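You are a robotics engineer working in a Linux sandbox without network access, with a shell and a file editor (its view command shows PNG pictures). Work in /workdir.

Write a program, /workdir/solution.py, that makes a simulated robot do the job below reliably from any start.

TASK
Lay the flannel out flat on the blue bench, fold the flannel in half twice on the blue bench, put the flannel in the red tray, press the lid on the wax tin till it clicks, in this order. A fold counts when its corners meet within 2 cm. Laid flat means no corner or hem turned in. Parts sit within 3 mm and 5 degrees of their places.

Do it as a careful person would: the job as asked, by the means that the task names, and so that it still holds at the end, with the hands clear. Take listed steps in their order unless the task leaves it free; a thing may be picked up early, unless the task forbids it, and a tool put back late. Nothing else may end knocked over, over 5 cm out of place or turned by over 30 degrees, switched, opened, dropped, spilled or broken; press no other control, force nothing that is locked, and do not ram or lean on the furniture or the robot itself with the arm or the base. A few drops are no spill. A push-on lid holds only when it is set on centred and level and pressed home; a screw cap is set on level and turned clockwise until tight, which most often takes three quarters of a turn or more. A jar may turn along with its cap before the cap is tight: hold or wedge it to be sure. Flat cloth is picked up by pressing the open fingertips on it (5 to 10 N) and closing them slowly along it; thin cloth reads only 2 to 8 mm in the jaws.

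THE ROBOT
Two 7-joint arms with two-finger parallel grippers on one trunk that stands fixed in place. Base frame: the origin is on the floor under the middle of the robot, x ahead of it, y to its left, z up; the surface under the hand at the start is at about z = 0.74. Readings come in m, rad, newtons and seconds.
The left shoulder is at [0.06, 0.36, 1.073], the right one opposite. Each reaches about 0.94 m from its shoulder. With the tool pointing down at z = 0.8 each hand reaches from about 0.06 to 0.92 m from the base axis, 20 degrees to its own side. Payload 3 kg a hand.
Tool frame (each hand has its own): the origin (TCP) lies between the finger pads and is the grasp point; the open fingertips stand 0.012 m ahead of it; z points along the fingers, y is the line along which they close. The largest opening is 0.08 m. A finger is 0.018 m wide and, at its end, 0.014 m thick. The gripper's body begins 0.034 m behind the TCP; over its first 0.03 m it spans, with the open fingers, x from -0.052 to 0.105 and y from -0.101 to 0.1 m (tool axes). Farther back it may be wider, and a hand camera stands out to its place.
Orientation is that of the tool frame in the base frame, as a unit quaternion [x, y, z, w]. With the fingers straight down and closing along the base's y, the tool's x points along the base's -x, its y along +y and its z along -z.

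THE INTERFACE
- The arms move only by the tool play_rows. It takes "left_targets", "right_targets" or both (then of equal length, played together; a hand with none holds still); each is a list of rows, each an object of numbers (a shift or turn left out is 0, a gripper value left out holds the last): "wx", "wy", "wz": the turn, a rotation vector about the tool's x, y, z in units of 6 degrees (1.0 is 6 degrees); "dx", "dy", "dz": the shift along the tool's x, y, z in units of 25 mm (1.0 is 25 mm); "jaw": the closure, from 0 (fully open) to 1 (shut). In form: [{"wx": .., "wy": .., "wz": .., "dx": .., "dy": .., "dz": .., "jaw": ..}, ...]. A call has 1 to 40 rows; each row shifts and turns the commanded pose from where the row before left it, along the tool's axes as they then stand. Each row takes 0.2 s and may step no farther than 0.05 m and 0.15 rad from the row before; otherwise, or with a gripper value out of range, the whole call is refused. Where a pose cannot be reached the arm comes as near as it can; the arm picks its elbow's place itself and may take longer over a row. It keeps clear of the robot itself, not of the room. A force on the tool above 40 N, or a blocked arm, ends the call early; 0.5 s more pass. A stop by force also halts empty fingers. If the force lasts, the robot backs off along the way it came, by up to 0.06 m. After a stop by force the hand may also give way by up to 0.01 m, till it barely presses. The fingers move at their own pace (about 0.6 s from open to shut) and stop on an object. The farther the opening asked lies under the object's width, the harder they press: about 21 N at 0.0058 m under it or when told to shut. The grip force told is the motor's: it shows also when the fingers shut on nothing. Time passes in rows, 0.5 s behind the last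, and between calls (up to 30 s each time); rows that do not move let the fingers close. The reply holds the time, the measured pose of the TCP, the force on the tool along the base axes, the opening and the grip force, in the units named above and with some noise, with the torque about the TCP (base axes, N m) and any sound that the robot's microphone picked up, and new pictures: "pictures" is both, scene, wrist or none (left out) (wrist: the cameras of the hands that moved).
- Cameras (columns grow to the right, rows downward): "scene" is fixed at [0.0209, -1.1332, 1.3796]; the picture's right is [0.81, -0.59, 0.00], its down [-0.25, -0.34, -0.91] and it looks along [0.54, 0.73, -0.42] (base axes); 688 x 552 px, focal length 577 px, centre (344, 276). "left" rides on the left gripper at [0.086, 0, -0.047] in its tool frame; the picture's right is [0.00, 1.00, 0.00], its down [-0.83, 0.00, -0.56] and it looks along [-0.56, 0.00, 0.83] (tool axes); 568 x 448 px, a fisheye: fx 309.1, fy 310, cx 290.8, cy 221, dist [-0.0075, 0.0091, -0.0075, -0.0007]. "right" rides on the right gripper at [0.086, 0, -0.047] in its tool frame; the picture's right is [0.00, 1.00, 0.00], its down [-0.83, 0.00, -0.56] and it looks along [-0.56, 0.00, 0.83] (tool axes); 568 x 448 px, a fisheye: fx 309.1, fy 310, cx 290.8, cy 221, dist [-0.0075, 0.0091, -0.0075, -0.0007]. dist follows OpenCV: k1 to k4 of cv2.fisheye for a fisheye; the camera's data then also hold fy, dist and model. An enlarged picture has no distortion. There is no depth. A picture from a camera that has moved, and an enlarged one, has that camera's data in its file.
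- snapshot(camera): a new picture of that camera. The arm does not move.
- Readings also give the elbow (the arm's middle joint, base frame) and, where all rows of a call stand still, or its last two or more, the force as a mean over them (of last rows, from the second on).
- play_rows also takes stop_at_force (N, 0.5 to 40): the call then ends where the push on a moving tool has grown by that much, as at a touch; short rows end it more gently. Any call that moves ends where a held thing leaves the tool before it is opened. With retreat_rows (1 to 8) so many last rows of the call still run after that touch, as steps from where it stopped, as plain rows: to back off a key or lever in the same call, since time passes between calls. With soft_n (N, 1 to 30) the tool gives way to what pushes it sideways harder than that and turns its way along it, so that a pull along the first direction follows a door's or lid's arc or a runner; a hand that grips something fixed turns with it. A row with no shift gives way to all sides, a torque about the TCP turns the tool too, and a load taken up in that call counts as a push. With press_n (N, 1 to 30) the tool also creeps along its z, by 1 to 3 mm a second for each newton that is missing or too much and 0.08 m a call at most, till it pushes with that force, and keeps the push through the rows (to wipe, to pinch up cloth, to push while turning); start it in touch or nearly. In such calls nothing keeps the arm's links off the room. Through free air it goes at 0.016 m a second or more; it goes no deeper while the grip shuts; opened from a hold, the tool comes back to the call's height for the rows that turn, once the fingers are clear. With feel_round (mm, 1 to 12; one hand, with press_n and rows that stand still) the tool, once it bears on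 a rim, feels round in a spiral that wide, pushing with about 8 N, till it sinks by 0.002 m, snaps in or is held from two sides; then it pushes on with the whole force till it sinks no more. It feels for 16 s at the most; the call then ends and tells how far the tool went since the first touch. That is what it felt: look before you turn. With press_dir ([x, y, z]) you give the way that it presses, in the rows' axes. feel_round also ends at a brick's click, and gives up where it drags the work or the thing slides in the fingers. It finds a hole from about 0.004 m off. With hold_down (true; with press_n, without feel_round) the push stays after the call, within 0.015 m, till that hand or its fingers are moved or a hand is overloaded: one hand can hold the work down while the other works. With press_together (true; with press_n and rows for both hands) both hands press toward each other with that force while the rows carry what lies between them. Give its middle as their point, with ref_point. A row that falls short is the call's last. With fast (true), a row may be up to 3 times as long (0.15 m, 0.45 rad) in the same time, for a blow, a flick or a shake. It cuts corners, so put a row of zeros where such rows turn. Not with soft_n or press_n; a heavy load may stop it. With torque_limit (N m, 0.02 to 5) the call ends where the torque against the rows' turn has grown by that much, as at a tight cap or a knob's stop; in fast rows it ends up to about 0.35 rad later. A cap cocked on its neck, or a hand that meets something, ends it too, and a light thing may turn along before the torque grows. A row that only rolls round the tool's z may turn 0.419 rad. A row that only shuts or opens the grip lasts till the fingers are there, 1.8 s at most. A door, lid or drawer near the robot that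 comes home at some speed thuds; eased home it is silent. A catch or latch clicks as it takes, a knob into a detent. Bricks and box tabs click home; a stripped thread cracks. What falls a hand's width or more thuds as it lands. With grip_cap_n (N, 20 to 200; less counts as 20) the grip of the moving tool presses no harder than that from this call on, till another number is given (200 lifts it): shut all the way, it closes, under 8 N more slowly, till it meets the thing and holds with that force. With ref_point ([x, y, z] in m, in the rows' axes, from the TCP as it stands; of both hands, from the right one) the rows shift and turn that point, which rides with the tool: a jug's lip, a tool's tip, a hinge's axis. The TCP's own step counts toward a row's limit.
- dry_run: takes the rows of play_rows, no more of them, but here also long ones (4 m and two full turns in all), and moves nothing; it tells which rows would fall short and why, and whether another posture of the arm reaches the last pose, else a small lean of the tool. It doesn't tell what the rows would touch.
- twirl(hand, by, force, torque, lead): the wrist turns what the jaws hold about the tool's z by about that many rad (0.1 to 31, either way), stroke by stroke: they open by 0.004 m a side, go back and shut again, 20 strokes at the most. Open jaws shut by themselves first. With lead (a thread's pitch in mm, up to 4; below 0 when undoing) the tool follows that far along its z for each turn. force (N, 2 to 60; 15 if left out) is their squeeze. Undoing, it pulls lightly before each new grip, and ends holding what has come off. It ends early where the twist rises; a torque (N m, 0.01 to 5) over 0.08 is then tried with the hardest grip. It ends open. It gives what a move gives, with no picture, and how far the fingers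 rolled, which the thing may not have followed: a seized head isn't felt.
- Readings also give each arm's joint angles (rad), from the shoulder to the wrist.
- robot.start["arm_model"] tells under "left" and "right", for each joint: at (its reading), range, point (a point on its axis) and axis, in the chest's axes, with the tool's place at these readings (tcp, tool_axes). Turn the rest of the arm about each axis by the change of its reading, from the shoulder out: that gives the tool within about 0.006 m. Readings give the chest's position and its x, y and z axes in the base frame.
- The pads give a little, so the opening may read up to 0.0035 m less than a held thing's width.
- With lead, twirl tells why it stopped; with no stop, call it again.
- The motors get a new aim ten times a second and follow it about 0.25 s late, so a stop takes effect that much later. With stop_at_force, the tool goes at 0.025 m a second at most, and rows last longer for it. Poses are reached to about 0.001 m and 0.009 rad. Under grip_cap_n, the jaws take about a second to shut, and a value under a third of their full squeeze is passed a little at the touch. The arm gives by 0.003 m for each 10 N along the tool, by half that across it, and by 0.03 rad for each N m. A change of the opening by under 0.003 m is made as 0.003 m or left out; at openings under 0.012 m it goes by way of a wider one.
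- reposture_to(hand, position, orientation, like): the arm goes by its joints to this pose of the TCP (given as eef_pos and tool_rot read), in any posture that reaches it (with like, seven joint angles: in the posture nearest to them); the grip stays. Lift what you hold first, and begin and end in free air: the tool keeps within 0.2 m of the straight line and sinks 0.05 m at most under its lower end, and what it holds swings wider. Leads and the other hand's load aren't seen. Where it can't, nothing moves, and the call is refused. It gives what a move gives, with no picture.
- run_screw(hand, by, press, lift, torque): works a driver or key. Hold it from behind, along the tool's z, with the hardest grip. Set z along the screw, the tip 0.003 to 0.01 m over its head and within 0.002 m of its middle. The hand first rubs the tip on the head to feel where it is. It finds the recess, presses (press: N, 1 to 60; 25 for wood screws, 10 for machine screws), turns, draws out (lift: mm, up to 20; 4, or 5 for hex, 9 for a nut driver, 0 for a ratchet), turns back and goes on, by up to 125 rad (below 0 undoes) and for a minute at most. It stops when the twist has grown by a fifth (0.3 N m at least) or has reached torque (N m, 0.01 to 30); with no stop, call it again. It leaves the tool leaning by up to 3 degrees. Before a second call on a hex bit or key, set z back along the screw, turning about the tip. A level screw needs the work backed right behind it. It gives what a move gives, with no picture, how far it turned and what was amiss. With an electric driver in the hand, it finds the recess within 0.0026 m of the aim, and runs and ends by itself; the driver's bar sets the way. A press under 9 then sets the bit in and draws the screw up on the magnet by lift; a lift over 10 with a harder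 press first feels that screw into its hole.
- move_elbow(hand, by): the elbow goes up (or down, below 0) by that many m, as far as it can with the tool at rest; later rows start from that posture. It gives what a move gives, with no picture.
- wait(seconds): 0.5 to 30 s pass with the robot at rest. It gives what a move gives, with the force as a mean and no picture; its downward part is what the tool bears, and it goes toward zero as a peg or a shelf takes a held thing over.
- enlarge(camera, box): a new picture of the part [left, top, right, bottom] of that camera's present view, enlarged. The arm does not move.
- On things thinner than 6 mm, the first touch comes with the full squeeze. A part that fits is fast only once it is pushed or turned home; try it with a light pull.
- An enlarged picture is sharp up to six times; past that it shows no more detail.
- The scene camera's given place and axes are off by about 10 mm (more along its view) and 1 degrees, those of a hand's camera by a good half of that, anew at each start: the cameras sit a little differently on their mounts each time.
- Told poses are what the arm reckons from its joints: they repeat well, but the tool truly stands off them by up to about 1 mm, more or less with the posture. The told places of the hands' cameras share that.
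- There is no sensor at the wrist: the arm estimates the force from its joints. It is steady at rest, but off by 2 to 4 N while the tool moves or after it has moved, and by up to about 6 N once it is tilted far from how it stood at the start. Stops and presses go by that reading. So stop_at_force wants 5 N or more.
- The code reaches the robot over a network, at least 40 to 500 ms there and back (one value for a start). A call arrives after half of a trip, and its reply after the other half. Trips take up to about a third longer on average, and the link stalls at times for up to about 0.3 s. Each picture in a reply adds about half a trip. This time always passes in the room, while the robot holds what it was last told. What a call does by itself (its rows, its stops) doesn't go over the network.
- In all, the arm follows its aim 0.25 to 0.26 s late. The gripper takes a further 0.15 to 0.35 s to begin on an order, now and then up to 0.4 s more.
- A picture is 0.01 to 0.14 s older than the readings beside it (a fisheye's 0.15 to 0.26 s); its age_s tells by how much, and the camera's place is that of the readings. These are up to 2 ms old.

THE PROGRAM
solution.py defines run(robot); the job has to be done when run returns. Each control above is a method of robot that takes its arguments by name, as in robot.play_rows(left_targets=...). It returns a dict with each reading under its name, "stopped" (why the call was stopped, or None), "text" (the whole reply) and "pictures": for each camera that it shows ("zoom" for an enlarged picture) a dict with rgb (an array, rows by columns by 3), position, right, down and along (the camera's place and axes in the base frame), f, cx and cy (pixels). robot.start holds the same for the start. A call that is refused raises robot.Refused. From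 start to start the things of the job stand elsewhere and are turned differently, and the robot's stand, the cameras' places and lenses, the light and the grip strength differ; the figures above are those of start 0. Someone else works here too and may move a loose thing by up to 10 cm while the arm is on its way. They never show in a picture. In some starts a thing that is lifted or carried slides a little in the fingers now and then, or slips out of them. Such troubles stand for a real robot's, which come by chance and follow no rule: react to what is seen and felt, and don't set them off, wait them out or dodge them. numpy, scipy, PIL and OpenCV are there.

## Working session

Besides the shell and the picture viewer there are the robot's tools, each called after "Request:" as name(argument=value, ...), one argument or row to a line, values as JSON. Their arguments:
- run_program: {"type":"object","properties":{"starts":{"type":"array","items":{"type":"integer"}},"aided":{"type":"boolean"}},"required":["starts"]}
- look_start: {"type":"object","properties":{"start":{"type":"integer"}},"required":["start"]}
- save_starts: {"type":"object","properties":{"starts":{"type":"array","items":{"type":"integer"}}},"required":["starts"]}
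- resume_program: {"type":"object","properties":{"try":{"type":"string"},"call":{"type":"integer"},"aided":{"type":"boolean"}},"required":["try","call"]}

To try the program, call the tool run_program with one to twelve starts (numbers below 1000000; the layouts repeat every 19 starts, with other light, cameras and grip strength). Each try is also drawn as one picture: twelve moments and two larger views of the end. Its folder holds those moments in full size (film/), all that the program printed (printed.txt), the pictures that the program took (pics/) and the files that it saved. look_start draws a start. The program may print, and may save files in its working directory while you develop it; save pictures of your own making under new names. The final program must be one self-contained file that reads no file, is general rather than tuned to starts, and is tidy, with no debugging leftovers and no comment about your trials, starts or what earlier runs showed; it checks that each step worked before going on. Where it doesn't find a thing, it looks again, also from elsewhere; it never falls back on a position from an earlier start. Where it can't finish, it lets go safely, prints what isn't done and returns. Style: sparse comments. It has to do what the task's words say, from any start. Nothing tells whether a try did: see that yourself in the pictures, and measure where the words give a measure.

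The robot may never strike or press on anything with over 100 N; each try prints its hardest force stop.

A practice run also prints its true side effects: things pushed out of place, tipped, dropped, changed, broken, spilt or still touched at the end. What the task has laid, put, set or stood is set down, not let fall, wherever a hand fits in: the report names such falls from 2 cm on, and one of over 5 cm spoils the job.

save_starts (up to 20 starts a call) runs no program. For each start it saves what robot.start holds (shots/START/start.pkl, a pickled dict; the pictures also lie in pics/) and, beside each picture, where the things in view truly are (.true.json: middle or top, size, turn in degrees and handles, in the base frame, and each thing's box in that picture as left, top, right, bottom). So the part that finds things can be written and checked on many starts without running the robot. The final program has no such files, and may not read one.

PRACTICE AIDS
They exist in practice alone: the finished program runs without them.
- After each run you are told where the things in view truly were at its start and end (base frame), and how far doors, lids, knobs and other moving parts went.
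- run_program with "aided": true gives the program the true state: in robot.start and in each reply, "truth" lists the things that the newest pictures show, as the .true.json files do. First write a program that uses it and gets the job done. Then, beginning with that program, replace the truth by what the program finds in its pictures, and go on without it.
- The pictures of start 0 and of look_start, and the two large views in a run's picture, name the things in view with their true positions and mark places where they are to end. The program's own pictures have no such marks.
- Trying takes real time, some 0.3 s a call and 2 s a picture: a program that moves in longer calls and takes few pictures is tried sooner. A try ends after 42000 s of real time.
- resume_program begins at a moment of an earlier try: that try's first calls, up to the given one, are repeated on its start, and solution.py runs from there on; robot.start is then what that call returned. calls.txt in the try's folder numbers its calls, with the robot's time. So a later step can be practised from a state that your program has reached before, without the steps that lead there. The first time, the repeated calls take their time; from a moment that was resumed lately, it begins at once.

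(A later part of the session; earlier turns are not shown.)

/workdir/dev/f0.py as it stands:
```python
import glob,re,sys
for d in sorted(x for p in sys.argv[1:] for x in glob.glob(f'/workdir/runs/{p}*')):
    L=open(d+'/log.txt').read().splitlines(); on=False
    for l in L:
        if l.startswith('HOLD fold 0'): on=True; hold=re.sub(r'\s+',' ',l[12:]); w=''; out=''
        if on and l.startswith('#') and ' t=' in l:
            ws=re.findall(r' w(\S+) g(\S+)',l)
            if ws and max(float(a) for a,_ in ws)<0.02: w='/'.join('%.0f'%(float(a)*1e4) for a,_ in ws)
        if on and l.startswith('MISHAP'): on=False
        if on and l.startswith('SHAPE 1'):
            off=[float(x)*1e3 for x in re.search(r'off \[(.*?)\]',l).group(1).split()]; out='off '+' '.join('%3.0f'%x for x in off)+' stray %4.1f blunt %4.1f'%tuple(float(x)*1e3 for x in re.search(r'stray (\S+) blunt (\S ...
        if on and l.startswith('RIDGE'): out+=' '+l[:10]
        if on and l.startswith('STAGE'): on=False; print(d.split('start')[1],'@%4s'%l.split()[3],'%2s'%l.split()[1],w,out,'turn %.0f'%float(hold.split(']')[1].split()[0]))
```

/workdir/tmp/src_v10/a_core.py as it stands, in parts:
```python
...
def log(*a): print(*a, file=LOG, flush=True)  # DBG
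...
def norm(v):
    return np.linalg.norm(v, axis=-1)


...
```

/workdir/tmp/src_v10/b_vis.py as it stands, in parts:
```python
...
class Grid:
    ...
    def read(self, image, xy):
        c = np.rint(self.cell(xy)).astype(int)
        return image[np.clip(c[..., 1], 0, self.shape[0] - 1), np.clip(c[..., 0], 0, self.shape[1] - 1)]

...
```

```bash
cd /workdir; cat > dev/f3.py <<'E'
import glob,re,sys,json,numpy as np
rows=[]
for d in sorted(x for p in sys.argv[1:] for x in glob.glob(f'/workdir/runs/{p}*')):
    try: L=open(d+'/log.txt').read().splitlines()
    except: continue
    for i,l in enumerate(L):
        if not l.startswith('HOLD fold 0'): continue
        sh=[x for x in L[:i] if x.startswith('SHAPE 0')]
        if not sh: continue
        C=np.array(json.loads(sh[-1][sh[-1].index('[['):]))
        seq=[]
        for x in L[i+1:i+40]:
            if x.startswith(('MISHAP','STAGE')): break
            P=re.findall(r'([lr]):\[([^\]]*)\] F\[([^\]]*)\] w(\S+) g(\S+)',x)
            if P: seq.append([([float(v) for v in p.split()],[float(v) for v in F.split(',')],float(w),float(g)) for h,p,F,w,g in P]+[float(re.search(r' t=(\S+)',x)[1])])
        k=next((k for k,s in enumerate(seq) if s[0][2]<0.02),None)
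        if k is None or k+1>=len(seq): continue
        for h in (0,1):
            p,F,w,g=seq[k-1][h]; p2,F2,w2,g2=seq[k][h]
            M=(C+np.roll(C,-1,0))/2; j=np.linalg.norm(M-p[:2],axis=1).argmin()
            side=C[(j+1)%4]-C[j]; Ls=np.linalg.norm(side)
            offc=(np.array(p[:2])-M[j])@side/Ls
            rows.append((d.split('/')[-1].replace('_start','_'),'lr'[h],w*1e3,Ls*1e3,offc*1e3,(p[2]-.754)*1e3,F[2]-seq[0][h][1][2],(p2[2]-.754)*1e3,F2[2]-seq[0][h][1][2],seq[k][2]-seq[k-1][2],w2*1e3,seq[k+1][h][2]*1e3,p[0],p[1],p[3]))
for r in sorted(rows,key=lambda r:r[11]): print('%s %s open %.0f L %.0f off %4.1f z %4.1f F %4.1f -> z %4.1f F %4.1f dt %.1f w %.1f %.1f  at %.2f %.2f yaw %.0f'%r)
E
python3 dev/f3.py 060 | awk '{print}' | cut -c1-130
```

```text
060_114 r open 37 L 334 off  0.6 z -0.1 F  8.9 -> z  0.1 F  6.8 dt 7.8 w 0.0 0.0  at 0.46 -0.23 yaw 83
060_114 l open 37 L 329 off -0.6 z -0.1 F  8.3 -> z -0.1 F  9.9 dt 7.7 w 0.0 0.0  at 0.50 0.08 yaw -87
060_118 l open 36 L 322 off -1.4 z -0.1 F  9.6 -> z  0.0 F  8.7 dt 7.7 w 0.0 0.0  at 0.48 0.09 yaw -92
060_125 l open 37 L 334 off -0.9 z -0.3 F  9.0 -> z -0.7 F  7.5 dt 8.4 w 0.0 0.0  at 0.56 0.06 yaw -89
060_127 r open 37 L 332 off  1.2 z  0.3 F 10.7 -> z  0.3 F 11.3 dt 7.6 w 6.5 0.0  at 0.68 -0.34 yaw 108
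060_132 r open 37 L 321 off  0.2 z -0.1 F  8.4 -> z -0.1 F  7.5 dt 7.2 w 0.0 0.0  at 0.44 -0.19 yaw 88
060_132 r open 22 L 321 off  0.4 z  0.0 F  9.5 -> z  0.1 F  5.5 dt 2.3 w 0.0 0.0  at 0.44 -0.22 yaw 89
060_132 r open 37 L 323 off  0.8 z  0.2 F  7.7 -> z  0.2 F  8.0 dt 3.2 w 1.7 1.7  at 0.58 -0.20 yaw 108
060_132 r open 37 L 329 off  0.8 z  0.0 F  5.5 -> z  0.1 F  7.8 dt 3.2 w 1.9 1.7  at 0.45 -0.18 yaw 90
060_115 l open 37 L 322 off -1.6 z  0.1 F  8.7 -> z  0.1 F 10.0 dt 4.4 w 1.8 1.8  at 0.60 0.05 yaw -92
060_127 r open 37 L 326 off  0.1 z  0.3 F  7.7 -> z  0.3 F  6.9 dt 3.6 w 1.8 1.8  at 0.68 -0.37 yaw 107
060_127 l open 37 L 330 off  0.0 z  0.3 F 10.1 -> z  0.3 F  8.1 dt 7.6 w 1.8 1.8  at 0.59 -0.05 yaw -72
060_128 l open 36 L 328 off  0.6 z -0.3 F  7.3 -> z -0.3 F  8.3 dt 4.3 w 1.8 1.8  at 0.45 -0.14 yaw 3
060_129 l open 37 L 315 off -0.0 z  0.1 F  3.4 -> z  0.1 F  3.7 dt 3.8 w 1.8 1.8  at 0.51 0.06 yaw -87
060_129 r open 37 L 330 off  0.0 z  0.4 F  2.9 -> z  0.2 F  4.6 dt 4.1 w 1.8 1.8  at 0.37 -0.12 yaw 4
060_129 r open 37 L 327 off -0.1 z  0.1 F  4.1 -> z  0.0 F  3.9 dt 3.6 w 1.8 1.8  at 0.52 -0.25 yaw 91
060_131 r open 37 L 328 off -0.1 z  0.2 F 10.6 -> z  0.4 F  8.3 dt 4.4 w 1.9 1.8  at 0.47 -0.22 yaw 89
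060_121 l open 37 L 327 off  0.1 z  0.1 F  7.4 -> z  0.4 F  0.4 dt 4.7 w 1.9 1.9  at 0.69 -0.10 yaw -174
060_125 r open 37 L 326 off  0.2 z  0.6 F  9.4 -> z  0.8 F  6.0 dt 13.3 w 2.2 2.0  at 0.56 -0.25 yaw 89
060_124 l open 37 L 320 off -0.9 z  0.0 F  8.3 -> z  0.1 F  6.9 dt 3.3 w 2.1 2.1  at 0.56 0.05 yaw -89
060_114 l open 37 L 320 off -0.2 z  0.0 F  9.1 -> z -0.1 F 10.0 dt 7.8 w 2.2 2.2  at 0.50 0.07 yaw -97
060_118 l open 37 L 325 off -0.5 z -0.2 F  8.8 -> z -0.1 F  7.1 dt 3.2 w 2.2 2.2  at 0.45 0.07 yaw -89
060_125 r open 37 L 326 off  2.2 z  0.5 F 10.4 -> z  0.7 F  9.0 dt 5.1 w 2.2 2.2  at 0.56 -0.25 yaw 90
060_125 r open 36 L 332 off  0.0 z  0.6 F 11.1 -> z  0.9 F  8.0 dt 8.4 w 2.2 2.2  at 0.56 -0.25 yaw 90
060_127 l open 37 L 326 off  0.0 z  0.1 F  9.8 -> z  0.4 F  8.4 dt 8.0 w 10.4 2.2  at 0.58 -0.06 yaw -70
060_129 l open 37 L 324 off -1.2 z  0.3 F  5.5 -> z  0.3 F  6.1 dt 3.6 w 2.2 2.2  at 0.52 0.05 yaw -89
060_125 l open 37 L 325 off -0.4 z -0.2 F  9.0 -> z -0.4 F  8.4 dt 5.1 w 2.3 2.3  at 0.55 0.06 yaw -90
060_115 r open 37 L 337 off -0.4 z  0.1 F 10.0 -> z  0.0 F 10.3 dt 4.4 w 2.4 2.4  at 0.58 -0.25 yaw 88
060_119 l open 37 L 331 off -0.0 z -0.2 F  9.6 -> z -0.2 F  9.8 dt 3.2 w 2.7 2.4  at 0.69 -0.11 yaw -180
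060_119 r open 36 L 330 off -0.1 z  0.0 F  5.1 -> z  0.1 F  5.0 dt 3.2 w 2.4 2.4  at 0.38 -0.11 yaw -0
060_118 l open 37 L 324 off -0.0 z  0.0 F  6.5 -> z  0.3 F  6.9 dt 3.3 w 2.5 2.5  at 0.49 0.06 yaw -94
060_118 r open 37 L 335 off  1.3 z  0.3 F  6.9 -> z  0.3 F  7.8 dt 3.3 w 2.5 2.5  at 0.47 -0.24 yaw 86
060_118 l open 37 L 333 off -0.1 z -0.1 F  7.4 -> z -0.1 F  5.4 dt 3.7 w 2.5 2.5  at 0.45 0.07 yaw -90
060_118 r open 37 L 331 off  0.2 z -0.1 F 10.7 -> z -0.1 F  8.0 dt 3.7 w 2.5 2.5  at 0.45 -0.24 yaw 90
060_118 r open 37 L 337 off  0.2 z  0.0 F  7.0 -> z  0.0 F  9.2 dt 7.7 w 2.5 2.5  at 0.47 -0.22 yaw 88
060_118 r open 36 L 329 off  0.2 z  0.3 F  3.0 -> z  0.1 F  6.5 dt 3.2 w 2.5 2.5  at 0.45 -0.23 yaw 91
060_121 r open 37 L 335 off -1.1 z -0.6 F  7.4 -> z -0.6 F 31.0 dt 4.7 w 2.5 2.5  at 0.39 -0.14 yaw 6
060_121 l open 37 L 329 off -0.8 z -0.1 F  6.7 -> z  0.0 F  6.7 dt 3.8 w 2.5 2.5  at 0.66 -0.09 yaw -180
060_121 r open 37 L 336 off -0.7 z -0.5 F 12.3 -> z -0.1 F  3.0 dt 3.8 w 2.5 2.5  at 0.36 -0.09 yaw -0
060_127 l open 37 L 336 off -0.0 z  0.2 F  8.6 -> z  0.1 F 10.3 dt 3.6 w 2.5 2.5  at 0.61 -0.02 yaw -90
060_127 r open 37 L 333 off -0.1 z  0.1 F  9.5 -> z  0.2 F  8.4 dt 3.6 w 2.5 2.5  at 0.60 -0.33 yaw 89
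060_127 l open 37 L 336 off -1.2 z  0.0 F  7.8 -> z -0.1 F  9.0 dt 3.6 w 2.5 2.5  at 0.59 -0.07 yaw -73
060_127 l open 37 L 332 off -0.9 z  0.0 F  9.9 -> z  0.2 F 10.3 dt 7.2 w 2.5 2.5  at 0.59 -0.06 yaw -71
060_127 l open 37 L 325 off -1.2 z  0.1 F  9.0 -> z  0.1 F  9.3 dt 7.2 w 2.5 2.5  at 0.61 -0.05 yaw -74
060_127 r open 37 L 333 off  0.6 z  0.2 F 10.5 -> z  0.4 F 10.5 dt 7.2 w 2.9 2.5  at 0.69 -0.35 yaw 106
060_127 l open 37 L 329 off -1.4 z  0.2 F  9.2 -> z  0.3 F  7.7 dt 7.3 w 2.5 2.5  at 0.58 -0.06 yaw -69
060_127 r open 37 L 329 off  1.2 z  0.3 F 10.4 -> z  0.2 F 10.7 dt 7.3 w 7.9 2.5  at 0.69 -0.34 yaw 111
060_132 l open 37 L 332 off -0.1 z  0.2 F  7.3 -> z  0.1 F  6.5 dt 2.9 w 2.5 2.5  at 0.57 0.06 yaw -81
060_132 r open 37 L 332 off -0.3 z  0.1 F  8.0 -> z  0.3 F  8.8 dt 2.9 w 2.5 2.5  at 0.61 -0.25 yaw 99
060_132 l open 37 L 336 off -0.6 z  0.0 F  6.3 -> z  0.0 F  5.6 dt 3.2 w 2.5 2.5  at 0.49 0.08 yaw -73
060_132 l open 37 L 330 off -0.1 z  0.2 F  7.2 -> z  0.0 F  6.1 dt 3.2 w 2.5 2.5  at 0.45 0.13 yaw -90
060_132 l open 37 L 334 off  0.6 z  0.3 F  4.5 -> z  0.3 F  6.8 dt 3.0 w 2.5 2.5  at 0.30 -0.02 yaw -2
060_132 r open 37 L 329 off  0.5 z  0.1 F  8.7 -> z  0.1 F  7.4 dt 3.0 w 2.5 2.5  at 0.60 -0.03 yaw 178
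060_132 l open 37 L 339 off  0.6 z  0.0 F 13.6 -> z -0.2 F  8.7 dt 7.2 w 2.7 2.5  at 0.45 0.12 yaw -92
060_132 l open 23 L 331 off -0.8 z -0.1 F  6.8 -> z  0.1 F  6.1 dt 2.3 w 2.5 2.5  at 0.45 0.08 yaw -91
060_114 l open 36 L 334 off -0.3 z  0.0 F  7.3 -> z  0.0 F  7.4 dt 8.4 w 2.6 2.6  at 0.49 0.08 yaw -85
060_124 r open 37 L 329 off  0.5 z -0.2 F  7.5 -> z  0.0 F  7.1 dt 3.3 w 2.6 2.6  at 0.56 -0.26 yaw 91
060_125 l open 36 L 338 off -0.8 z -0.2 F  5.6 -> z -0.1 F  5.5 dt 13.3 w 2.6 2.6  at 0.57 0.05 yaw -92
060_125 l open 37 L 335 off -0.6 z -0.4 F  6.8 -> z -0.3 F  6.6 dt 8.4 w 2.6 2.6  at 0.57 0.07 yaw -90
060_125 r open 36 L 335 off  0.7 z  0.5 F  8.4 -> z  0.5 F  4.7 dt 8.4 w 2.6 2.6  at 0.57 -0.24 yaw 90
060_128 r open 37 L 333 off  0.4 z -0.1 F  7.4 -> z  0.0 F  6.4 dt 4.3 w 2.6 2.6  at 0.75 -0.12 yaw 183
060_128 l open 37 L 330 off -0.1 z -0.4 F  8.1 -> z -0.4 F  6.4 dt 4.2 w 2.6 2.6  at 0.46 -0.14 yaw 1
060_128 r open 37 L 334 off  0.6 z -0.1 F  9.0 -> z -0.1 F  8.6 dt 4.2 w 2.6 2.6  at 0.77 -0.13 yaw 181
060_129 r open 37 L 332 off  0.6 z  0.1 F  8.4 -> z  0.1 F  6.8 dt 3.8 w 2.6 2.6  at 0.52 -0.24 yaw 93
060_129 l open 37 L 327 off -0.6 z  0.2 F  8.6 -> z  0.2 F  8.4 dt 4.1 w 2.6 2.6  at 0.68 -0.10 yaw -176
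060_129 l open 37 L 321 off -0.9 z  0.2 F  7.1 -> z  0.2 F  6.8 dt 3.8 w 2.6 2.6  at 0.69 -0.11 yaw -176
060_129 r open 37 L 337 off  1.0 z  0.1 F  6.7 -> z  0.1 F  5.7 dt 3.8 w 2.6 2.6  at 0.39 -0.13 yaw 4
060_129 l open 37 L 331 off  0.1 z -0.1 F  5.9 -> z  0.0 F  6.4 dt 9.0 w 2.6 2.6  at 0.53 0.04 yaw -90
060_129 r open 37 L 333 off  1.0 z -0.1 F  7.0 -> z  0.0 F  7.3 dt 9.0 w 2.6 2.6  at 0.53 -0.27 yaw 90
060_129 l open 37 L 332 off -1.2 z  0.1 F  4.9 -> z  0.2 F  4.9 dt 3.6 w 2.6 2.6  at 0.53 0.04 yaw -91
060_129 r open 37 L 328 off -0.3 z -0.1 F  6.6 -> z  0.0 F  8.2 dt 3.6 w 2.6 2.6  at 0.52 -0.27 yaw 89
060_129 l open 37 L 329 off -0.1 z  0.3 F  4.6 -> z  0.3 F  5.3 dt 3.8 w 2.6 2.6  at 0.67 -0.08 yaw -179
060_129 r open 37 L 333 off -1.1 z -0.1 F  5.6 -> z -0.1 F  5.2 dt 3.8 w 2.6 2.6  at 0.36 -0.09 yaw 1
060_131 l open 37 L 333 off -1.4 z  0.0 F  8.9 -> z  0.1 F  7.8 dt 4.4 w 2.6 2.6  at 0.48 0.09 yaw -91
060_131 l open 36 L 334 off -0.1 z  0.0 F  7.6 -> z  0.0 F  7.9 dt 3.8 w 2.6 2.6  at 0.64 -0.06 yaw -180
060_131 r open 37 L 328 off -0.2 z  0.0 F  8.2 -> z  0.0 F  7.0 dt 3.8 w 2.7 2.6  at 0.33 -0.06 yaw -0
060_114 r open 37 L 335 off  0.5 z  0.0 F  8.0 -> z  0.1 F  7.3 dt 7.7 w 2.7 2.7  at 0.51 -0.22 yaw 92
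060_114 r open 37 L 332 off  0.3 z -0.2 F  6.9 -> z -0.2 F  6.9 dt 8.4 w 2.9 2.9  at 0.52 -0.22 yaw 94
060_127 r open 37 L 336 off  1.1 z  0.3 F 11.0 -> z  0.3 F 11.9 dt 8.0 w 2.9 2.9  at 0.68 -0.35 yaw 110
060_127 r open 37 L 336 off  0.2 z  0.2 F 10.5 -> z  0.2 F  9.1 dt 7.2 w 2.9 2.9  at 0.69 -0.36 yaw 109
```

```bash
cd /workdir; python3 dev/f3.py 0 > tmp/f3.txt; python3 - <<'E'
import numpy as np,collections
R=[l.split() for l in open('/workdir/tmp/f3.txt')]
T=collections.defaultdict(list)
for r in R:
    o=round(float(r[3])/2)*2; L=float(r[5]); w=float(r[-6])
    T[(o,'L>=331' if L>=331 else 'L 327-330' if L>=327 else 'L<327')].append((w,r[0][:3]))
for k in sorted(T):
    w=np.array([x[0] for x in T[k]]); print(k,len(w),'miss',(w<1).sum(),'thin',((w>=1)&(w<2.05)).sum(),'good',((w>=2.05)&(w<3.2)).sum(),'thick',(w>=3.2).sum(),sorted({x[1] for x in T[k]}))
E
grep -n "FOLD_PINCH\|0.037" tmp/src_v*/e_job.py | head -20
```

```text
(22, 'L<327') 1 miss 1 thin 0 good 0 thick 0 ['060']
(24, 'L>=331') 1 miss 0 thin 0 good 1 thick 0 ['060']
(36, 'L 327-330') 40 miss 1 thin 12 good 27 thick 0 ['044', '045', '046', '055', '060']
(36, 'L<327') 45 miss 7 thin 14 good 24 thick 0 ['045', '046', '055', '060']
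(36, 'L>=331') 99 miss 7 thin 5 good 87 thick 0 ['044', '045', '046', '055', '060']
(44, 'L 327-330') 15 miss 0 thin 0 good 15 thick 0 ['012', '019', '025', '035']
(44, 'L<327') 20 miss 1 thin 0 good 17 thick 2 ['012', '019', '025', '035']
(44, 'L>=331') 47 miss 0 thin 0 good 47 thick 0 ['012', '019', '025', '035']
tmp/src_v10/e_job.py:83:FOLD_PINCH, SWEEP = 0.037, 0.046
tmp/src_v10/e_job.py:464:            self.pinch(pair, cloth, HANDS, 8, FOLD_PINCH)
tmp/src_v3/e_job.py:76:FOLD_PINCH = ((8, PINCH), (18, PINCH))
tmp/src_v3/e_job.py:377:        self.pinch(pair, cloth, HANDS, *FOLD_PINCH[self.stage])
tmp/src_v7/e_job.py:84:CREASE, FOLD_PINCH, INSIDE, SWEEP = 0.005, 0.037, 0.006, 0.046
tmp/src_v7/e_job.py:442:            self.pinch(pair, cloth, HANDS, 8, FOLD_PINCH)
tmp/src_v8/e_job.py:83:FOLD_PINCH, SWEEP = 0.037, 0.046
tmp/src_v8/e_job.py:444:            self.pinch(pair, cloth, HANDS, 8, FOLD_PINCH)
tmp/src_v9/e_job.py:83:FOLD_PINCH, SWEEP = 0.037, 0.046
tmp/src_v9/e_job.py:469:            self.pinch(pair, cloth, HANDS, 8, FOLD_PINCH)
```

```bash
cd /workdir; ls runs | sed 's/_start.*//' | uniq -c | tr '\n' ' '; for r in $(ls runs | sed 's/_start.*//' | uniq | tail -32); do d=$(ls -d runs/$r* | head -1); echo "$r $(basename $d) $(grep -h '^CREASE\|^FOLD_PINCH' $d/solution.py | tr '\n' ' ' | cut -c1-150)"; done; python3 dev/f0.py 035 025 019 | cut -c1-120
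```

```text
      1 002       8 003       6 004       1 005       1 006       6 007       1 008       1 009      10 010       1 011      12 012       1 013       1 014       1 015       1 016       1 017       1 018       6 019       1 020       1 021       1 022       1 023       1 024       6 025       1 026       1 027       1 028       1 029       1 030       1 031       1 032       1 033       1 034      12 035       1 036       1 037       1 038       1 039       1 040       1 041       1 042       1 043       1 044      12 045      12 046       1 047       1 048       1 049       1 050       1 051       1 052       1 053       1 054      12 055       1 056       1 057       1 058       1 059      12 060 029 029_start32 
030 030_start32 
031 031_start32 
032 032_start32 
033 033_start32 
034 034_start32 
035 035_start38 
036 036_start38 
037 037_start43 
038 038_start38 
039 039_start38 
040 040_start38 
041 041_start0 
042 042_start38 
043 043_start0 
044 044_start38 CREASE, FOLD_PINCH, INSIDE, SWEEP = 0.005, 0.037, 0.006, 0.046 
045 045_start58 CREASE, FOLD_PINCH, INSIDE, SWEEP = 0.005, 0.037, 0.006, 0.046 
046 046_start76 FOLD_PINCH, SWEEP = 0.037, 0.046 CREASE, STACK = 0.0055, 0.02 
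047 047_start93 FOLD_PINCH, SWEEP = 0.037, 0.046 CREASE, STACK = 0.0055, 0.02 
048 048_start82 FOLD_PINCH, SWEEP = 0.037, 0.046 CREASE, STACK = 0.0055, 0.02 
049 049_start93 FOLD_PINCH, SWEEP = 0.037, 0.046 CREASE, STACK = 0.0055, 0.02 
050 050_start93 FOLD_PINCH, SWEEP = 0.037, 0.046 CREASE, STACK = 0.0055, 0.02 
051 051_start93 FOLD_PINCH, SWEEP = 0.037, 0.046 CREASE, STACK = 0.0055, 0.02 
052 052_start93 FOLD_PINCH, SWEEP = 0.037, 0.046 CREASE, STACK = 0.0055, 0.02 
053 053_start93 FOLD_PINCH, SWEEP = 0.037, 0.046 CREASE, STACK = 0.0055, 0.02 
054 054_start82 FOLD_PINCH, SWEEP = 0.037, 0.046 CREASE, STACK = 0.0055, 0.02 
055 055_start101 FOLD_PINCH, SWEEP = 0.037, 0.046 CREASE, STACK = 0.0055, 0.02 
056 056_start107 FOLD_PINCH, SWEEP = 0.037, 0.046 CREASE, STACK = 0.0055, 0.02 
057 057_start107 FOLD_PINCH, SWEEP = 0.037, 0.046 CREASE, STACK = 0.0055, 0.02 
058 058_start107 FOLD_PINCH, SWEEP = 0.037, 0.046 CREASE, STACK = 0.0055, 0.02 
059 059_start107 FOLD_PINCH, SWEEP = 0.037, 0.046 CREASE, STACK = 0.0055, 0.02 
060 060_start114 FOLD_PINCH, SWEEP = 0.037, 0.046 CREASE, STACK = 0.0055, 0.02 
1 @  55 -1 23/23 off   1  -3   3 -20 stray  5.3 blunt  6.2 turn -4
1 @  90  1 23/25 off   4 -10   6  -8 stray  4.4 blunt  5.2 turn 5
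11 @ 107  1 23/25 off   6  -7   4  -5 stray  2.8 blunt  3.2 turn 4
12 @  91  1 25/25 off   3  -1   3  -1 stray  2.4 blunt  2.6 turn 4
3 @ 162 -1 24/25 off   2  -6   2  -6 stray  8.6 blunt 12.0 turn 0
20 @  77  1 25/25 off   5  -2   3  -5 stray  7.5 blunt  9.5 turn -0
20 @ 168  1 25/25 off   3  -3   0  -6 stray  3.7 blunt  4.3 turn 0
21 @ 193  1 24/24 off   9  -3   2 -10 stray  7.3 blunt  6.8 turn -1
25 @ 167  1 25/25 off   5  -4  -1  -1 stray  6.8 blunt  9.0 turn 5
28 @  87  1 27/27 off   6  -4   1  -4 stray  6.0 blunt  4.2 turn 2
28 @ 209  1 27/27 off   4  -2   2  -7 stray  5.4 blunt  4.2 turn 1
32 @  58  1 27/27 off   8   0   2  -5 stray  3.7 blunt  5.2 turn 21
38 @  81  1 26/26 off   4  -3   3  -2 stray  2.2 blunt  2.5 turn -1
38 @ 246  1 26/26 off   6  -5   1  -3 stray  8.2 blunt  8.1 turn 0
40 @ 154  1 25/25 off   5  -4   2  -4 stray  7.0 blunt  9.7 turn -2
40 @ 193  1 25/25 off   6  -4   6  -4 stray  4.8 blunt  6.0 turn -3
42 @ 165  1 29/27 off   2  -3  -0  -3 stray  6.4 blunt  8.4 turn -2
43 @  87  1 25/27 off   6  -8   3  -2 stray  4.1 blunt  5.3 turn -2
44 @  98  1 25/25 off   4  -6   1  -5 stray  4.8 blunt  6.5 turn 1
45 @ 191  1 28/24 off   5  -5   2  -6 stray  4.3 blunt  5.3 turn -0
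47 @ 110  1 25/25 off   6  -6   0  -7 stray  8.9 blunt  5.3 turn 0
47 @ 218  1 25/25 off  10  -7   1   3 stray  6.7 blunt  6.0 turn 0
52 @ 106  1 24/25 off   5   1   1  -4 stray  4.3 blunt  5.4 turn 1
55 @ 139  1 26/26 off   5  -1   3  -5 stray  4.9 blunt  6.9 turn 0
56 @ 112  1 25/25 off   7  -3   4  -2 stray  5.7 blunt  7.1 turn -0
56 @ 173  1 25/25 off   4  -4   3  -4 stray  4.2 blunt  4.8 turn -1
56 @ 257  1 25/25 off   3  -0   2  -5 stray  4.6 blunt  4.5 turn 1
```

```bash
cd /workdir; for r in 036 037 038 039 040 041 042 043; do d=$(ls -d runs/$r*); echo "=== $d"; awk '/^def run\(robot\)/{c++} {l[NR]=$0} END{for(i=NR-22;i<=NR;i++) print l[i]}' $d/solution.py | cut -c1-170; done 2>/dev/null | head -230
```

```text
=== runs/036_start38
    arms.jaws_beside(HANDS, 0, inward, 0.004)
    arms.jaws(HANDS, 0, grip_cap_n=20); snap(arms, 'shut', pair)
    pair = arms.pair()
    at = lambda d, z: pair.but(middle=pair.middle + d * inward).at(TOUCH + z)
    f.carry(at(0.003, 0.03), at(0.03, 0.09), at(0.08, 0.14), at(0.1, 0.19), step=0.03)
    return arms.pair()


def lay_tray(cell, f, arms, pair, reach=0.168):
    tray, turn = cell.bench.tray
    ahead = heading(turn)
    rim = pair.but(middle=tray - TRAY_SIZE / 2 * ahead, turn=turn)
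    at = lambda d, z: rim.but(middle=rim.middle + d * ahead).at(TOUCH + z)
    f.carry(*pair.sweep(rim.but(middle=rim.middle - 0.035 * ahead), TOUCH + 0.19, TOUCH + 0.19), rest=2); snap(arms, 'hang', rim)
    f.carry(at(-0.035, 0.15), at(0, 0.14), at(0.04, 0.105), at(0.08, 0.06), step=0.02); snap(arms, 'rim', rim)
    f.carry(at(0.12, 0.04), at(0.15, 0.022), at(reach, 0.017), step=0.02); snap(arms, 'laid', rim)
    f.leave_crease(ahead)
    cell.spot = tray
    cloth = cell.survey(0.012); f.stage = STOWED; f.draw(cloth); print('accepted', folded(cloth, 2) is not None); snap(arms, 'end', rim)
    print([l[:100] for l in open('log.txt') if l.startswith('SHAPE')][-1])
def run(robot):
    cell, f, arms = setup(robot)
    lay_tray(cell, f, arms, take2(cell, f, arms))
=== runs/037_start43
    arms.jaws_beside(HANDS, 0, inward, 0.004)
    arms.jaws(HANDS, 0, grip_cap_n=20); snap(arms, 'shut', pair)
    pair = arms.pair()
    at = lambda d, z: pair.but(middle=pair.middle + d * inward).at(TOUCH + z)
    f.carry(at(0.003, 0.03), at(0.03, 0.09), at(0.08, 0.14), at(0.1, 0.19), step=0.03)
    return arms.pair()


def lay_tray(cell, f, arms, pair, reach=0.168):
    tray, turn = cell.bench.tray
    ahead = heading(turn)
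    rim = pair.but(middle=tray - TRAY_SIZE / 2 * ahead, turn=turn)
    at = lambda d, z: rim.but(middle=rim.middle + d * ahead).at(TOUCH + z)
    f.carry(*pair.sweep(rim.but(middle=rim.middle - 0.035 * ahead), TOUCH + 0.19, TOUCH + 0.19), rest=2); snap(arms, 'hang', rim)
    f.carry(at(-0.035, 0.15), at(0, 0.14), at(0.04, 0.105), at(0.08, 0.06), step=0.02); snap(arms, 'rim', rim)
    f.carry(at(0.12, 0.04), at(0.15, 0.022), at(reach, 0.017), step=0.02); snap(arms, 'laid', rim)
    f.leave_crease(ahead)
    cell.spot = tray
    cloth = cell.survey(0.012); f.stage = STOWED; f.draw(cloth); print('accepted', folded(cloth, 2) is not None); snap(arms, 'end', rim)
    print([l[:100] for l in open('log.txt') if l.startswith('SHAPE')][-1])
def run(robot):
    cell, f, arms = setup(robot)
    lay_tray(cell, f, arms, take2(cell, f, arms))
=== runs/038_start38
    arms.jaws_beside(HANDS, 0, inward, 0.004)
    arms.jaws(HANDS, 0, grip_cap_n=20); snap(arms, 'shut', pair)
    pair = arms.pair()
    at = lambda d, z: pair.but(middle=pair.middle + d * inward).at(TOUCH + z)
    f.carry(at(0.003, 0.03), at(0.03, 0.09), at(0.08, 0.14), at(0.1, 0.19), step=0.03)
    return arms.pair()


def lay_tray(cell, f, arms, pair, reach=0.168):
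    tray, turn = cell.bench.tray
    ahead = heading(turn)
    rim = pair.but(middle=tray - TRAY_SIZE / 2 * ahead, turn=turn)
    at = lambda d, z: rim.but(middle=rim.middle + d * ahead).at(TOUCH + z)
    f.carry(*pair.sweep(rim.but(middle=rim.middle - 0.035 * ahead), TOUCH + 0.19, TOUCH + 0.19), rest=2); snap(arms, 'hang', rim)
    f.carry(at(-0.035, 0.15), at(0, 0.14), at(0.04, 0.105), at(0.08, 0.06), step=0.02); snap(arms, 'rim', rim)
    f.carry(at(0.12, 0.04), at(0.15, 0.022), at(reach, 0.017), step=0.02); snap(arms, 'laid', rim)
    f.leave_crease(ahead)
    cell.spot = tray
    cloth = cell.survey(0.012); f.stage = STOWED; f.draw(cloth); print('accepted', folded(cloth, 2) is not None); snap(arms, 'end', rim)
    print([l[:100] for l in open('log.txt') if l.startswith('SHAPE')][-1])
def run(robot):
    cell, f, arms = setup(robot)
    lay_tray(cell, f, arms, take2(cell, f, arms))
=== runs/039_start38
        arms.jaws(HANDS, o); snap(arms, 'o%.1f' % (o * 1e3), pair); print([arms.state[h + '_gripper_force'] for h in HANDS])
    arms.jaws(HANDS, 0, grip_cap_n=20); snap(arms, 'shut', pair)
    pair = arms.pair()
    at = lambda d, z: pair.but(middle=pair.middle + d * inward).at(TOUCH + z)
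    f.carry(at(0.003, 0.03), at(0.03, 0.09), at(0.08, 0.14), at(0.1, 0.19), step=0.03)
    return arms.pair()


def lay_tray(cell, f, arms, pair, reach=0.168):
    tray, turn = cell.bench.tray
    ahead = heading(turn)
    rim = pair.but(middle=tray - TRAY_SIZE / 2 * ahead, turn=turn)
    at = lambda d, z: rim.but(middle=rim.middle + d * ahead).at(TOUCH + z)
    f.carry(*pair.sweep(rim.but(middle=rim.middle - 0.035 * ahead), TOUCH + 0.19, TOUCH + 0.19), rest=2); snap(arms, 'hang', rim)
    f.carry(at(-0.035, 0.15), at(0, 0.14), at(0.04, 0.105), at(0.08, 0.06), step=0.02); snap(arms, 'rim', rim)
    f.carry(at(0.12, 0.04), at(0.15, 0.022), at(reach, 0.017), step=0.02); snap(arms, 'laid', rim)
    f.leave_crease(ahead)
    cell.spot = tray
    cloth = cell.survey(0.012); f.stage = STOWED; f.draw(cloth); print('accepted', folded(cloth, 2) is not None); snap(arms, 'end', rim)
    print([l[:100] for l in open('log.txt') if l.startswith('SHAPE')][-1])
def run(robot):
    cell, f, arms = setup(robot)
    pair = take2(cell, f, arms); snap(arms, 'hang')
=== runs/040_start38
        arms.jaws(HANDS, o); snap(arms, 'o%.1f' % (o * 1e3), pair); print([arms.state[h + '_gripper_force'] for h in HANDS])
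    arms.jaws(HANDS, 0, grip_cap_n=20); snap(arms, 'shut', pair)
    pair = arms.pair()
    at = lambda d, z: pair.but(middle=pair.middle + d * inward).at(TOUCH + z)
    f.carry(at(0.003, 0.03), at(0.03, 0.09), at(0.08, 0.14), at(0.1, 0.19), step=0.03)
    return arms.pair()


def lay_tray(cell, f, arms, pair, reach=0.168):
    tray, turn = cell.bench.tray
    ahead = heading(turn)
    rim = pair.but(middle=tray - TRAY_SIZE / 2 * ahead, turn=turn)
    at = lambda d, z: rim.but(middle=rim.middle + d * ahead).at(TOUCH + z)
    f.carry(*pair.sweep(rim.but(middle=rim.middle - 0.035 * ahead), TOUCH + 0.19, TOUCH + 0.19), rest=2); snap(arms, 'hang', rim)
    f.carry(at(-0.035, 0.15), at(0, 0.14), at(0.04, 0.105), at(0.08, 0.06), step=0.02); snap(arms, 'rim', rim)
    f.carry(at(0.12, 0.04), at(0.15, 0.022), at(reach, 0.017), step=0.02); snap(arms, 'laid', rim)
    f.leave_crease(ahead)
    cell.spot = tray
    cloth = cell.survey(0.012); f.stage = STOWED; f.draw(cloth); print('accepted', folded(cloth, 2) is not None); snap(arms, 'end', rim)
    print([l[:100] for l in open('log.txt') if l.startswith('SHAPE')][-1])
def run(robot):
    cell, f, arms = setup(robot)
    pair = take2(cell, f, arms, inside=0.005, part=0.018, rise=0.012); snap(arms, 'hang')
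=== runs/041_start0
    else:
        print('The flannel lies folded in the tray and the lid has clicked home.')
def run(robot):
    cell = Cell(robot); arms = cell.arms
    for mid in ((0.495, -0.03),):
        arms.splay = 0
        cell.look(Pair(mid, 0, 0.3, [-90, 90])); arms.elbows_out()
        for splay in (0, 4, 8):
            arms.splay = splay
            arms.move(*cell.route(Pair(mid, -20, 0.145, [-90, 90]), HOVER))
            print('splay', splay, [np.round(arms.state[h + '_joint angles'], 1) for h in HANDS], arms.rotation('left').apply([0, 0, 1]).round(2))
            for span in (0.135, 0.148):
                for edge in (0.26, 0.31, 0.36):
                    out = []
                    for y in (0.0, -0.05, -0.11):
                        pair = Pair(mid, -20, span, [-90, 90])
                        at = lambda x, z: pair.but(middle=[edge + x, y], turn=0).at(TOUCH + z)
                        path = [pair.at(TOUCH + 0.2)] + pair.sweep(pair.but(middle=[edge - 0.04, y], turn=0), TOUCH + 0.2, TOUCH + 0.19)
                        path += [at(-0.04, z) for z in (0.15, 0.11, 0.07, 0.04)] + [at(-0.01, 0.025)] + [at(x, 0.013) for x in np.arange(0.03, 0.2, 0.04)]
                        rows = arms.rows([{h: leaning(h, p) for h, p in g.items()} for g in path], 1.0, 170)
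                        t = robot.dry_run(**{h + '_targets': r for h, r in rows.items()})['text']
                        out.append('ok' if 'fall short' not in t else '%s/%d' % (t[t.find('(row') + 1:].split(';')[0][:28], len(path)) + t[t.find('short by') + 8:][:6])
                    print('  span', span, 'edge', edge, out)
=== runs/042_start38

def lay_tray(cell, f, arms, pair, reach=0.168):
    tray, turn = cell.bench.tray
    ahead = heading(turn)
    rim = pair.but(middle=tray - TRAY_SIZE / 2 * ahead, turn=turn)
    at = lambda d, z: rim.but(middle=rim.middle + d * ahead).at(TOUCH + z)
    f.carry(*pair.sweep(rim.but(middle=rim.middle - 0.035 * ahead), TOUCH + 0.19, TOUCH + 0.19), rest=2); snap(arms, 'hang', rim)
    f.carry(at(-0.035, 0.15), at(0, 0.14), at(0.04, 0.105), at(0.08, 0.06), step=0.02); snap(arms, 'rim', rim)
    f.carry(at(0.12, 0.04), at(0.15, 0.022), at(reach, 0.017), step=0.02); snap(arms, 'laid', rim)
    f.leave_crease(ahead)
    cell.spot = tray
    cloth = cell.survey(0.012); f.stage = STOWED; f.draw(cloth); print('accepted', folded(cloth, 2) is not None); snap(arms, 'end', rim)
    print([l[:100] for l in open('log.txt') if l.startswith('SHAPE')][-1])
def run(robot):
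    cell, f, arms = setup(robot)
    pair = take2(cell, f, arms, inside=0.005, part=0.018, rise=0.012); snap(arms, 'hang')
    z = arms.height()
    f.carry(pair.but(span=pair.span + 0.03).at(z), step=0.003, stop_at_force=6); print('span', pair.span, arms.pair().span, arms.force('left'), arms.force('right')); snap
    f.carry(pair.but(span=arms.pair().span - 0.003).at(z)); snap(arms, 'eased')
    rows = [dict(dz=1.6), dict(dx=0.0), dict(dz=-3.2), dict(dz=3.2), dict(dz=-3.2), dict(dz=1.6), dict(dx=0.0)]
    arms.play({h: rows for h in HANDS}, fast=True); snap(arms, 'shaken')
    arms.jaws(['right'], 0.0075); snap(arms, 'loose')
    arms.jaws(['right'], 0, grip_cap_n=20); snap(arms, 'again')
=== runs/043_start0
        print('The flannel lies folded in the tray and the lid has clicked home.')
def run(robot):
    cell = Cell(robot); arms = cell.arms
    for edge in (0.26, 0.41, 0.33):
        for y in (-0.03, -0.12):
            mid = (edge + 0.105, y)
            arms.splay = 0
            cell.look(Pair((max(mid[0], 0.4), y), 0, 0.3, [-90, 90])); arms.elbows_out()
            for splay in (0, 5, 9):
                arms.splay = splay
                out = []
                for turn in (-90, -80, -70, 80, 70):
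                    pair = Pair(mid, turn, 0.148, [-90, 90])
                    path = cell.route(pair, HOVER) + [pair.at(TOUCH), pair.at(TOUCH + 0.2)]
                    n1 = len(path)
                    at = lambda x, z: pair.but(middle=[edge + x, max(y, -0.08)], turn=0).at(TOUCH + z)
                    path += pair.sweep(pair.but(middle=[edge - 0.04, max(y, -0.08)], turn=0), TOUCH + 0.2, TOUCH + 0.19)
                    path += [at(-0.04, z) for z in (0.11, 0.04)] + [at(x, 0.013) for x in (0.03, 0.19)]
                    rows = arms.rows([{h: leaning(h, p) for h, p in g.items()} for g in path[-40:]], 1.0, 170)
                    t = robot.dry_run(**{h + '_targets': r for h, r in rows.items()})['text']
                    out.append('ok' if 'fall short' not in t else '%s/%d/%d' % (t[t.find('(row') + 1:].split(';')[0][:16], n1, len(path)) + t[t.find('short by') + 8:][:6]
                    log(t[:400])
                print('edge', edge, 'y', y, 'splay', splay, out)
```

```bash
cd /workdir; for r in 035_start38 044_start38; do echo "=========== $r"; awk '/    def (leave_crease|fold|shut_along|pinch|folding_track|pinch_layers)\(/{p=1} p&&/^$/{p=0} p' runs/$r/solution.py | grep -v DBG; grep -n "survey(0" runs/$r/solution.py | head -3; done; for r in 030 031 032 033 034; do echo "== $r"; cat runs/$r*/printed.txt | head -20 | cut -c1-200; done
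```

```text
=========== 035_start38
    def pinch(self, pair, cloth, hands=HANDS, force=7):
        """Presses the open fingertips on the cloth and closes them along it."""
        arms, spots = self.arms, pair.at(0)
        self.hover(pair, cloth)
        self.reach_down(pair, hands, force)
        self.pinched = True
        if len(hands) == 2:
            pair = self.narrowed(pair)
            arms.slide(pair.at(0), force)
        for _ in range(3):
            if min(arms.force(h)[2] for h in hands) < force / 2:
                self.press(hands, force)
            steps = int(max(map(arms.width, hands)) / 0.007)
            rows = {h: [dict(jaw=closure(o * (o > 0.016))) for o in np.linspace(arms.width(h), 0, steps + 2)[1:]] for h in hands}
            if not arms.play(rows, grip_cap_n=20)['stopped']:
                break
        arms.move({h: pair.at(TOUCH + 0.025)[h] for h in hands})
        empty = [h for h in hands if h not in self.holding()]
        if empty:
            self.missed += [spots[h][:2] for h in empty]
            raise Mishap('a pinch has missed')
        return pair
    def pinch_layers(self, pair, cloth):
        """One hand lifts the crease, which raises an arch in both open hems; the other takes that arch."""
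        arms = self.arms
        first, second = sorted(HANDS, key=lambda h: -pair.at(0)[h][:2] @ self.crease)
    def leave_crease(self, ahead):
        """Opens the leading fingers alone and tips the crease over with the others, which evens the layers out."""
        arms = self.arms
        arms.jaws_beside(HANDS, 0.03, -ahead)
        start = {h: arms.pose(h) for h in HANDS}
        arms.move(*({h: p + np.r_[d * ahead, z, 0, 0] for h, p in start.items()} for d, z in ((0.012, 0), (0.022, -0.008))),
                  step=0.006, stop_at_force=12)
        arms.move({h: arms.pose(h) + [0, 0, 0.06, 0, 0] for h in HANDS})
        self.crease = ahead
    def folding_track(self, end, way):
        if self.stage == FLAT:
            # The hems touch down while the hands move nearly level; a steeper way would tuck them under.
            return self.track(end, way, [(0.255, 0.175), (0.225, 0.148), (0.185, 0.138), (0.145, 0.122),
                                         (0.105, 0.092), (0.065, 0.05), (0.03, 0.02), (0, 0.013)])
        # Drawn over the bench's edge, the four layers stay taut and their corners come on last.
        edge = self.to_edge(end)
        return self.track(end, way, [(edge + 0.045, 0.21), (edge + 0.045, 0.125), (edge + 0.045, 0.04),
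                                     (edge + 0.01, 0.025), (edge - 0.03, 0.013), (0, 0.013)])
    def fold(self, cloth, corners):
        """Lifts the piece by its middle line, so that both halves hang together, and lays it down."""
        pair, track = self.plan_fold(cloth, corners)
        if pair is None:
            self.stage = LOOSE
            return self.spread(cloth)
        if self.stage == FLAT:
            self.pinch(pair, cloth, HANDS, 8)
            self.one_layer = min(map(self.arms.width, HANDS))
        else:
            self.pinch_layers(pair, cloth)
        self.carry(pair.at(TOUCH + 0.21), step=0.035)
        self.lay(track, 0.02)
        start, end = track[0][0], track[-1][0]
        self.leave_crease(unit(end.middle - start.middle))
        self.cell.spot = end.middle - self.crease * CLOTH / 4
        self.last_hold, self.last_line = None, [p[:2] for p in end.at(0).values()]
1438:            cloth = self.cell.survey(0.002 * max(1, self.stage + 2))
=========== 044_start38
    def pinch(self, pair, cloth, hands=HANDS, force=7, opening=PINCH):
        """Presses the open fingertips on the cloth and closes them along it."""
        arms, spots = self.arms, pair.at(0)
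        self.hover(pair, cloth, opening)
        self.reach_down(pair, hands, force)
        self.pinched = True
        if len(hands) == 2:
            pair = self.narrowed(pair)
            arms.slide(pair.at(0), force)
        for _ in range(3):
            if min(arms.force(h)[2] for h in hands) < force / 2:
                self.press(hands, force)
            steps = int(max(map(arms.width, hands)) / 0.007)
            rows = {h: [dict(jaw=closure(o * (o > 0.016))) for o in np.linspace(arms.width(h), 0, steps + 2)[1:]] for h in hands}
            if not arms.play(rows, grip_cap_n=20)['stopped']:
                break
        arms.move({h: pair.at(TOUCH + 0.025)[h] for h in hands})
        empty = [h for h in hands if h not in self.holding()]
        if empty:
            self.missed += [spots[h][:2] for h in empty]
            raise Mishap('a pinch has missed')
        return pair
    def pinch_layers(self, pair, cloth):
        """One hand lifts the crease, which raises an arch in both open hems; the other takes that arch."""
        arms = self.arms
        first, second = sorted(HANDS, key=lambda h: -pair.at(0)[h][:2] @ self.crease)
    def leave_crease(self, ahead, tip_over):
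        """Opens the leading fingers alone; tipping the crease over with the others evens the layers out."""
        arms = self.arms
        arms.jaws_beside(HANDS, 0.03, -ahead)
        start = {h: arms.pose(h) for h in HANDS}
        if tip_over:
            arms.move(*({h: p + np.r_[d * ahead, z, 0, 0] for h, p in start.items()} for d, z in ((0.012, 0), (0.022, -0.008))),
                      step=0.006, stop_at_force=12)
        arms.move({h: arms.pose(h) + [0, 0, 0.06, 0, 0] for h in HANDS})
    def folding_track(self, end):
        """Drawn over the bench's edge, the layers stay taut and their corners come on last."""
        edge = self.to_edge(end)
        return self.track(end, 1, [(edge + 0.04, 0.2), (edge + 0.04, 0.125), (edge + 0.035, 0.06), (edge, 0.04),
                                   (edge - 0.05, 0.022), (edge - 0.1, 0.013), (0, 0.013)])
    def fold(self, cloth, corners):
        """Lifts the piece by its middle line, so that both halves hang together, and lays it down."""
        pair, track = self.plan_fold(cloth, corners)
        if pair is None:
            self.stage = LOOSE
            return self.spread(cloth)
        if self.stage == FLAT:
            self.pinch(pair, cloth, HANDS, 8, FOLD_PINCH)
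            self.one_layer = min(map(self.arms.width, HANDS))
        else:
            self.pinch_layers(pair, cloth)
        self.carry(pair.at(TOUCH + 0.2), step=0.035)
        self.lay(track, 0.02)
        end = track[-1][0]
        self.crease = heading(end.turn)
        self.leave_crease(self.crease, self.stage == FLAT)
        self.cell.spot = end.middle - self.crease * CLOTH / 4
        self.last_hold, self.last_line = None, [p[:2] for p in end.at(0).values()]
1502:            cloth = self.cell.survey(0.002 * max(1, self.stage + 2))
1732:        cloth = cell.survey(0.002 * max(1, f.stage + 2))
== 030
up     w 4.3 44.8 z 55 16 gap 299.5 u [-149. -147.  150.  146.] v [20. 11. 14. 16.] z [1. 1. 3. 1.]
shut   w 4.3 4.6 z 55 16 gap 264.6 u [-132. -132.  133.  132.] v [10.  4.  4.  8.] z [1. 3. 3. 1.]
hang   w 4.3 4.3 z 175 174 gap 26.0 u [10.  7. 33. 11.] v [ -6. -14. -13.  -4.] z [31. 41. 41. 31.]
z20    w 4.3 4.3 z 19 21 gap 22.6 u [163. 148. 170. 168.] v [-20. -28. -24. -19.] z [2. 1. 4. 2.]
z8     w 4.6 4.6 z 9 12 gap 26.2 u [147. 128. 154. 153.] v [-16. -22. -20. -14.] z [1. 1. 3. 1.]
z3     w 4.6 4.9 z 3 8 gap 25.3 u [130. 111. 136. 135.] v [-15. -22. -19. -14.] z [1. 1. 3. 1.]
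open   w 30.2 30.5 z 2 3 gap 25.6 u [125. 107. 132. 131.] v [-20. -27. -22. -18.] z [1. 1. 3. 1.]
push   w 30.2 30.2 z 5 3 gap 25.4 u [113.  94. 119. 118.] v [-22. -29. -25. -21.] z [1. 1. 3. 1.]
push   w 30.2 30.2 z 5 5 gap 25.6 u [105.  87. 112. 111.] v [-23. -30. -25. -21.] z [1. 1. 3. 1.]
accepted True
end    w 45.1 45.1 z 327 327 gap 24.7 u [106.  88. 112. 111.] v [-23. -30. -25. -21.] z [1. 1. 3. 1.]
SHAPE 2 off [ 0.0034 -0.0053  0.0022  0.0001] stray 0.0070 blunt 0.0088 skew 0.0042 area 0.252 [[0.4
== 031
hang   w 4.1 4.3 z 175 175 gap 22.1 u [-6. -8. 13. -5.] v [-12. -22. -18.  -8.] z [34. 45. 42. 34.]
laid   w 4.1 4.3 z 49 50 gap 21.5 u [149. 135. 154. 155.] v [-18. -25. -25. -17.] z [1. 1. 3. 1.]
open   w 30.0 30.2 z 49 50 gap 21.6 u [149. 136. 157. 156.] v [-17. -25. -23. -17.] z [1. 1. 3. 2.]
accepted True
end    w 45.1 45.4 z 327 326 gap 22.0 u [149. 136. 157. 156.] v [-17. -25. -23. -16.] z [2. 1. 4. 2.]
SHAPE 2 off [ 0.0051 -0.006   0.0039  0.0063] stray 0.0109 blunt 0.0124 skew 0.0043 area 0.259 [[0.4
== 032
laid   w 4.3 4.6 z 13 13 gap 102.5 u [125.  48. 131. 131.] v [-13.  36. -24. -14.] z [1. 1. 5. 3.]
free   w 34.8 35.1 z 45 45 gap 103.2 u [127.  48. 134. 134.] v [-13.  34. -23. -13.] z [1. 1. 4. 3.]
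half   w 0.0 0.0 z 14 14 gap 101.8 u [127.  48. 133. 133.] v [-13.  34. -22. -13.] z [1. 1. 4. 3.]
iron   w 0.0 0.0 z 3 3 gap 96.7 u [127.  48. 125. 133.] v [-12.  34. -22. -12.] z [1. 1. 3. 2.]
off    w 0.0 0.0 z 44 47 gap 96.7 u [127.  48. 125. 133.] v [-12.  34. -22. -12.] z [1. 1. 3. 2.]
accepted True
end    w 44.6 45.1 z 327 325 gap 96.7 u [127.  48. 125. 133.] v [-12.  34. -22. -12.] z [1. 1. 3. 2.]
SHAPE 2 off [ 0.009  -0.0039  0.0034  0.0045] stray 0.0077 blunt 0.0097 skew 0.0020 area 0.260 [[0.4
== 033
hang   w 4.3 4.3 z 208 209 gap 31.4 u [-247. -249. -224. -248.] v [-13. -22. -20.  -3.] z [70. 79. 78. 67.]
laid   w 4.3 4.3 z 12 15 gap 21.5 u [-129. -129. -111. -130.] v [-22. -22. -27. -17.] z [3. 4. 1. 1.]
free   w 35.4 35.4 z 46 44 gap 20.6 u [-129. -129. -111. -129.] v [-22. -22. -27. -17.] z [3. 4. 1. 1.]
iron   w 0.0 0.0 z 3 3 gap 21.1 u [-129. -123. -111. -129.] v [-21. -25. -27. -16.] z [3. 5. 1. 1.]
accepted True
end    w 45.1 45.1 z 327 326 gap 21.1 u [-129. -123. -111. -129.] v [-22. -25. -27. -16.] z [3. 5. 1. 1.]
SHAPE 2 off [ 0.0079 -0.0023  0.0021 -0.0012] stray 0.0051 blunt 0.0072 skew 0.0028 area 0.257 [[0.4
== 034
near   w 4.3 9.7 z 55 15 gap 274.6 u [-139. -135.  136.  136.] v [14.  5.  4. 10.] z [1. 1. 3. 1.]
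down   w 4.3 10.0 z 2 5 gap 276.5 u [-140. -135.  137.  136.] v [ 6. -3.  0.  5.] z [1. 1. 3. 1.]
shut   w 4.3 4.9 z 2 3 gap 268.1 u [-133. -131.  135.  134.] v [-2. -8. -2.  4.] z [1. 1. 3. 1.]
hang   w 4.3 4.9 z 210 209 gap 9.7 u [-237. -241. -232. -236.] v [ -9. -13. -16. -10.] z [76. 79. 77. 75.]
laid   w 4.3 4.9 z 13 14 gap 8.7 u [-125. -128. -121. -123.] v [-19. -20. -21. -19.] z [4. 6. 1. 2.]
free   w 35.4 35.1 z 45 45 gap 8.3 u [-126. -129. -122. -124.] v [-19. -19. -21. -19.] z [4. 5. 1. 2.]
iron   w 0.0 0.0 z 3 4 gap 5.7 u [-125. -126. -122. -124.] v [-19. -20. -21. -19.] z [4. 5. 1. 2.]
accepted True
end    w 45.1 45.1 z 326 326 gap 5.7 u [-125. -126. -122. -124.] v [-19. -20. -21. -19.] z [4. 5. 1. 2.]
SHAPE 2 off [ 0.0017 -0.0024  0.0005  0.0013] stray 0.0029 blunt 0.0042 skew 0.0133 area 0.253 [[0.4
```

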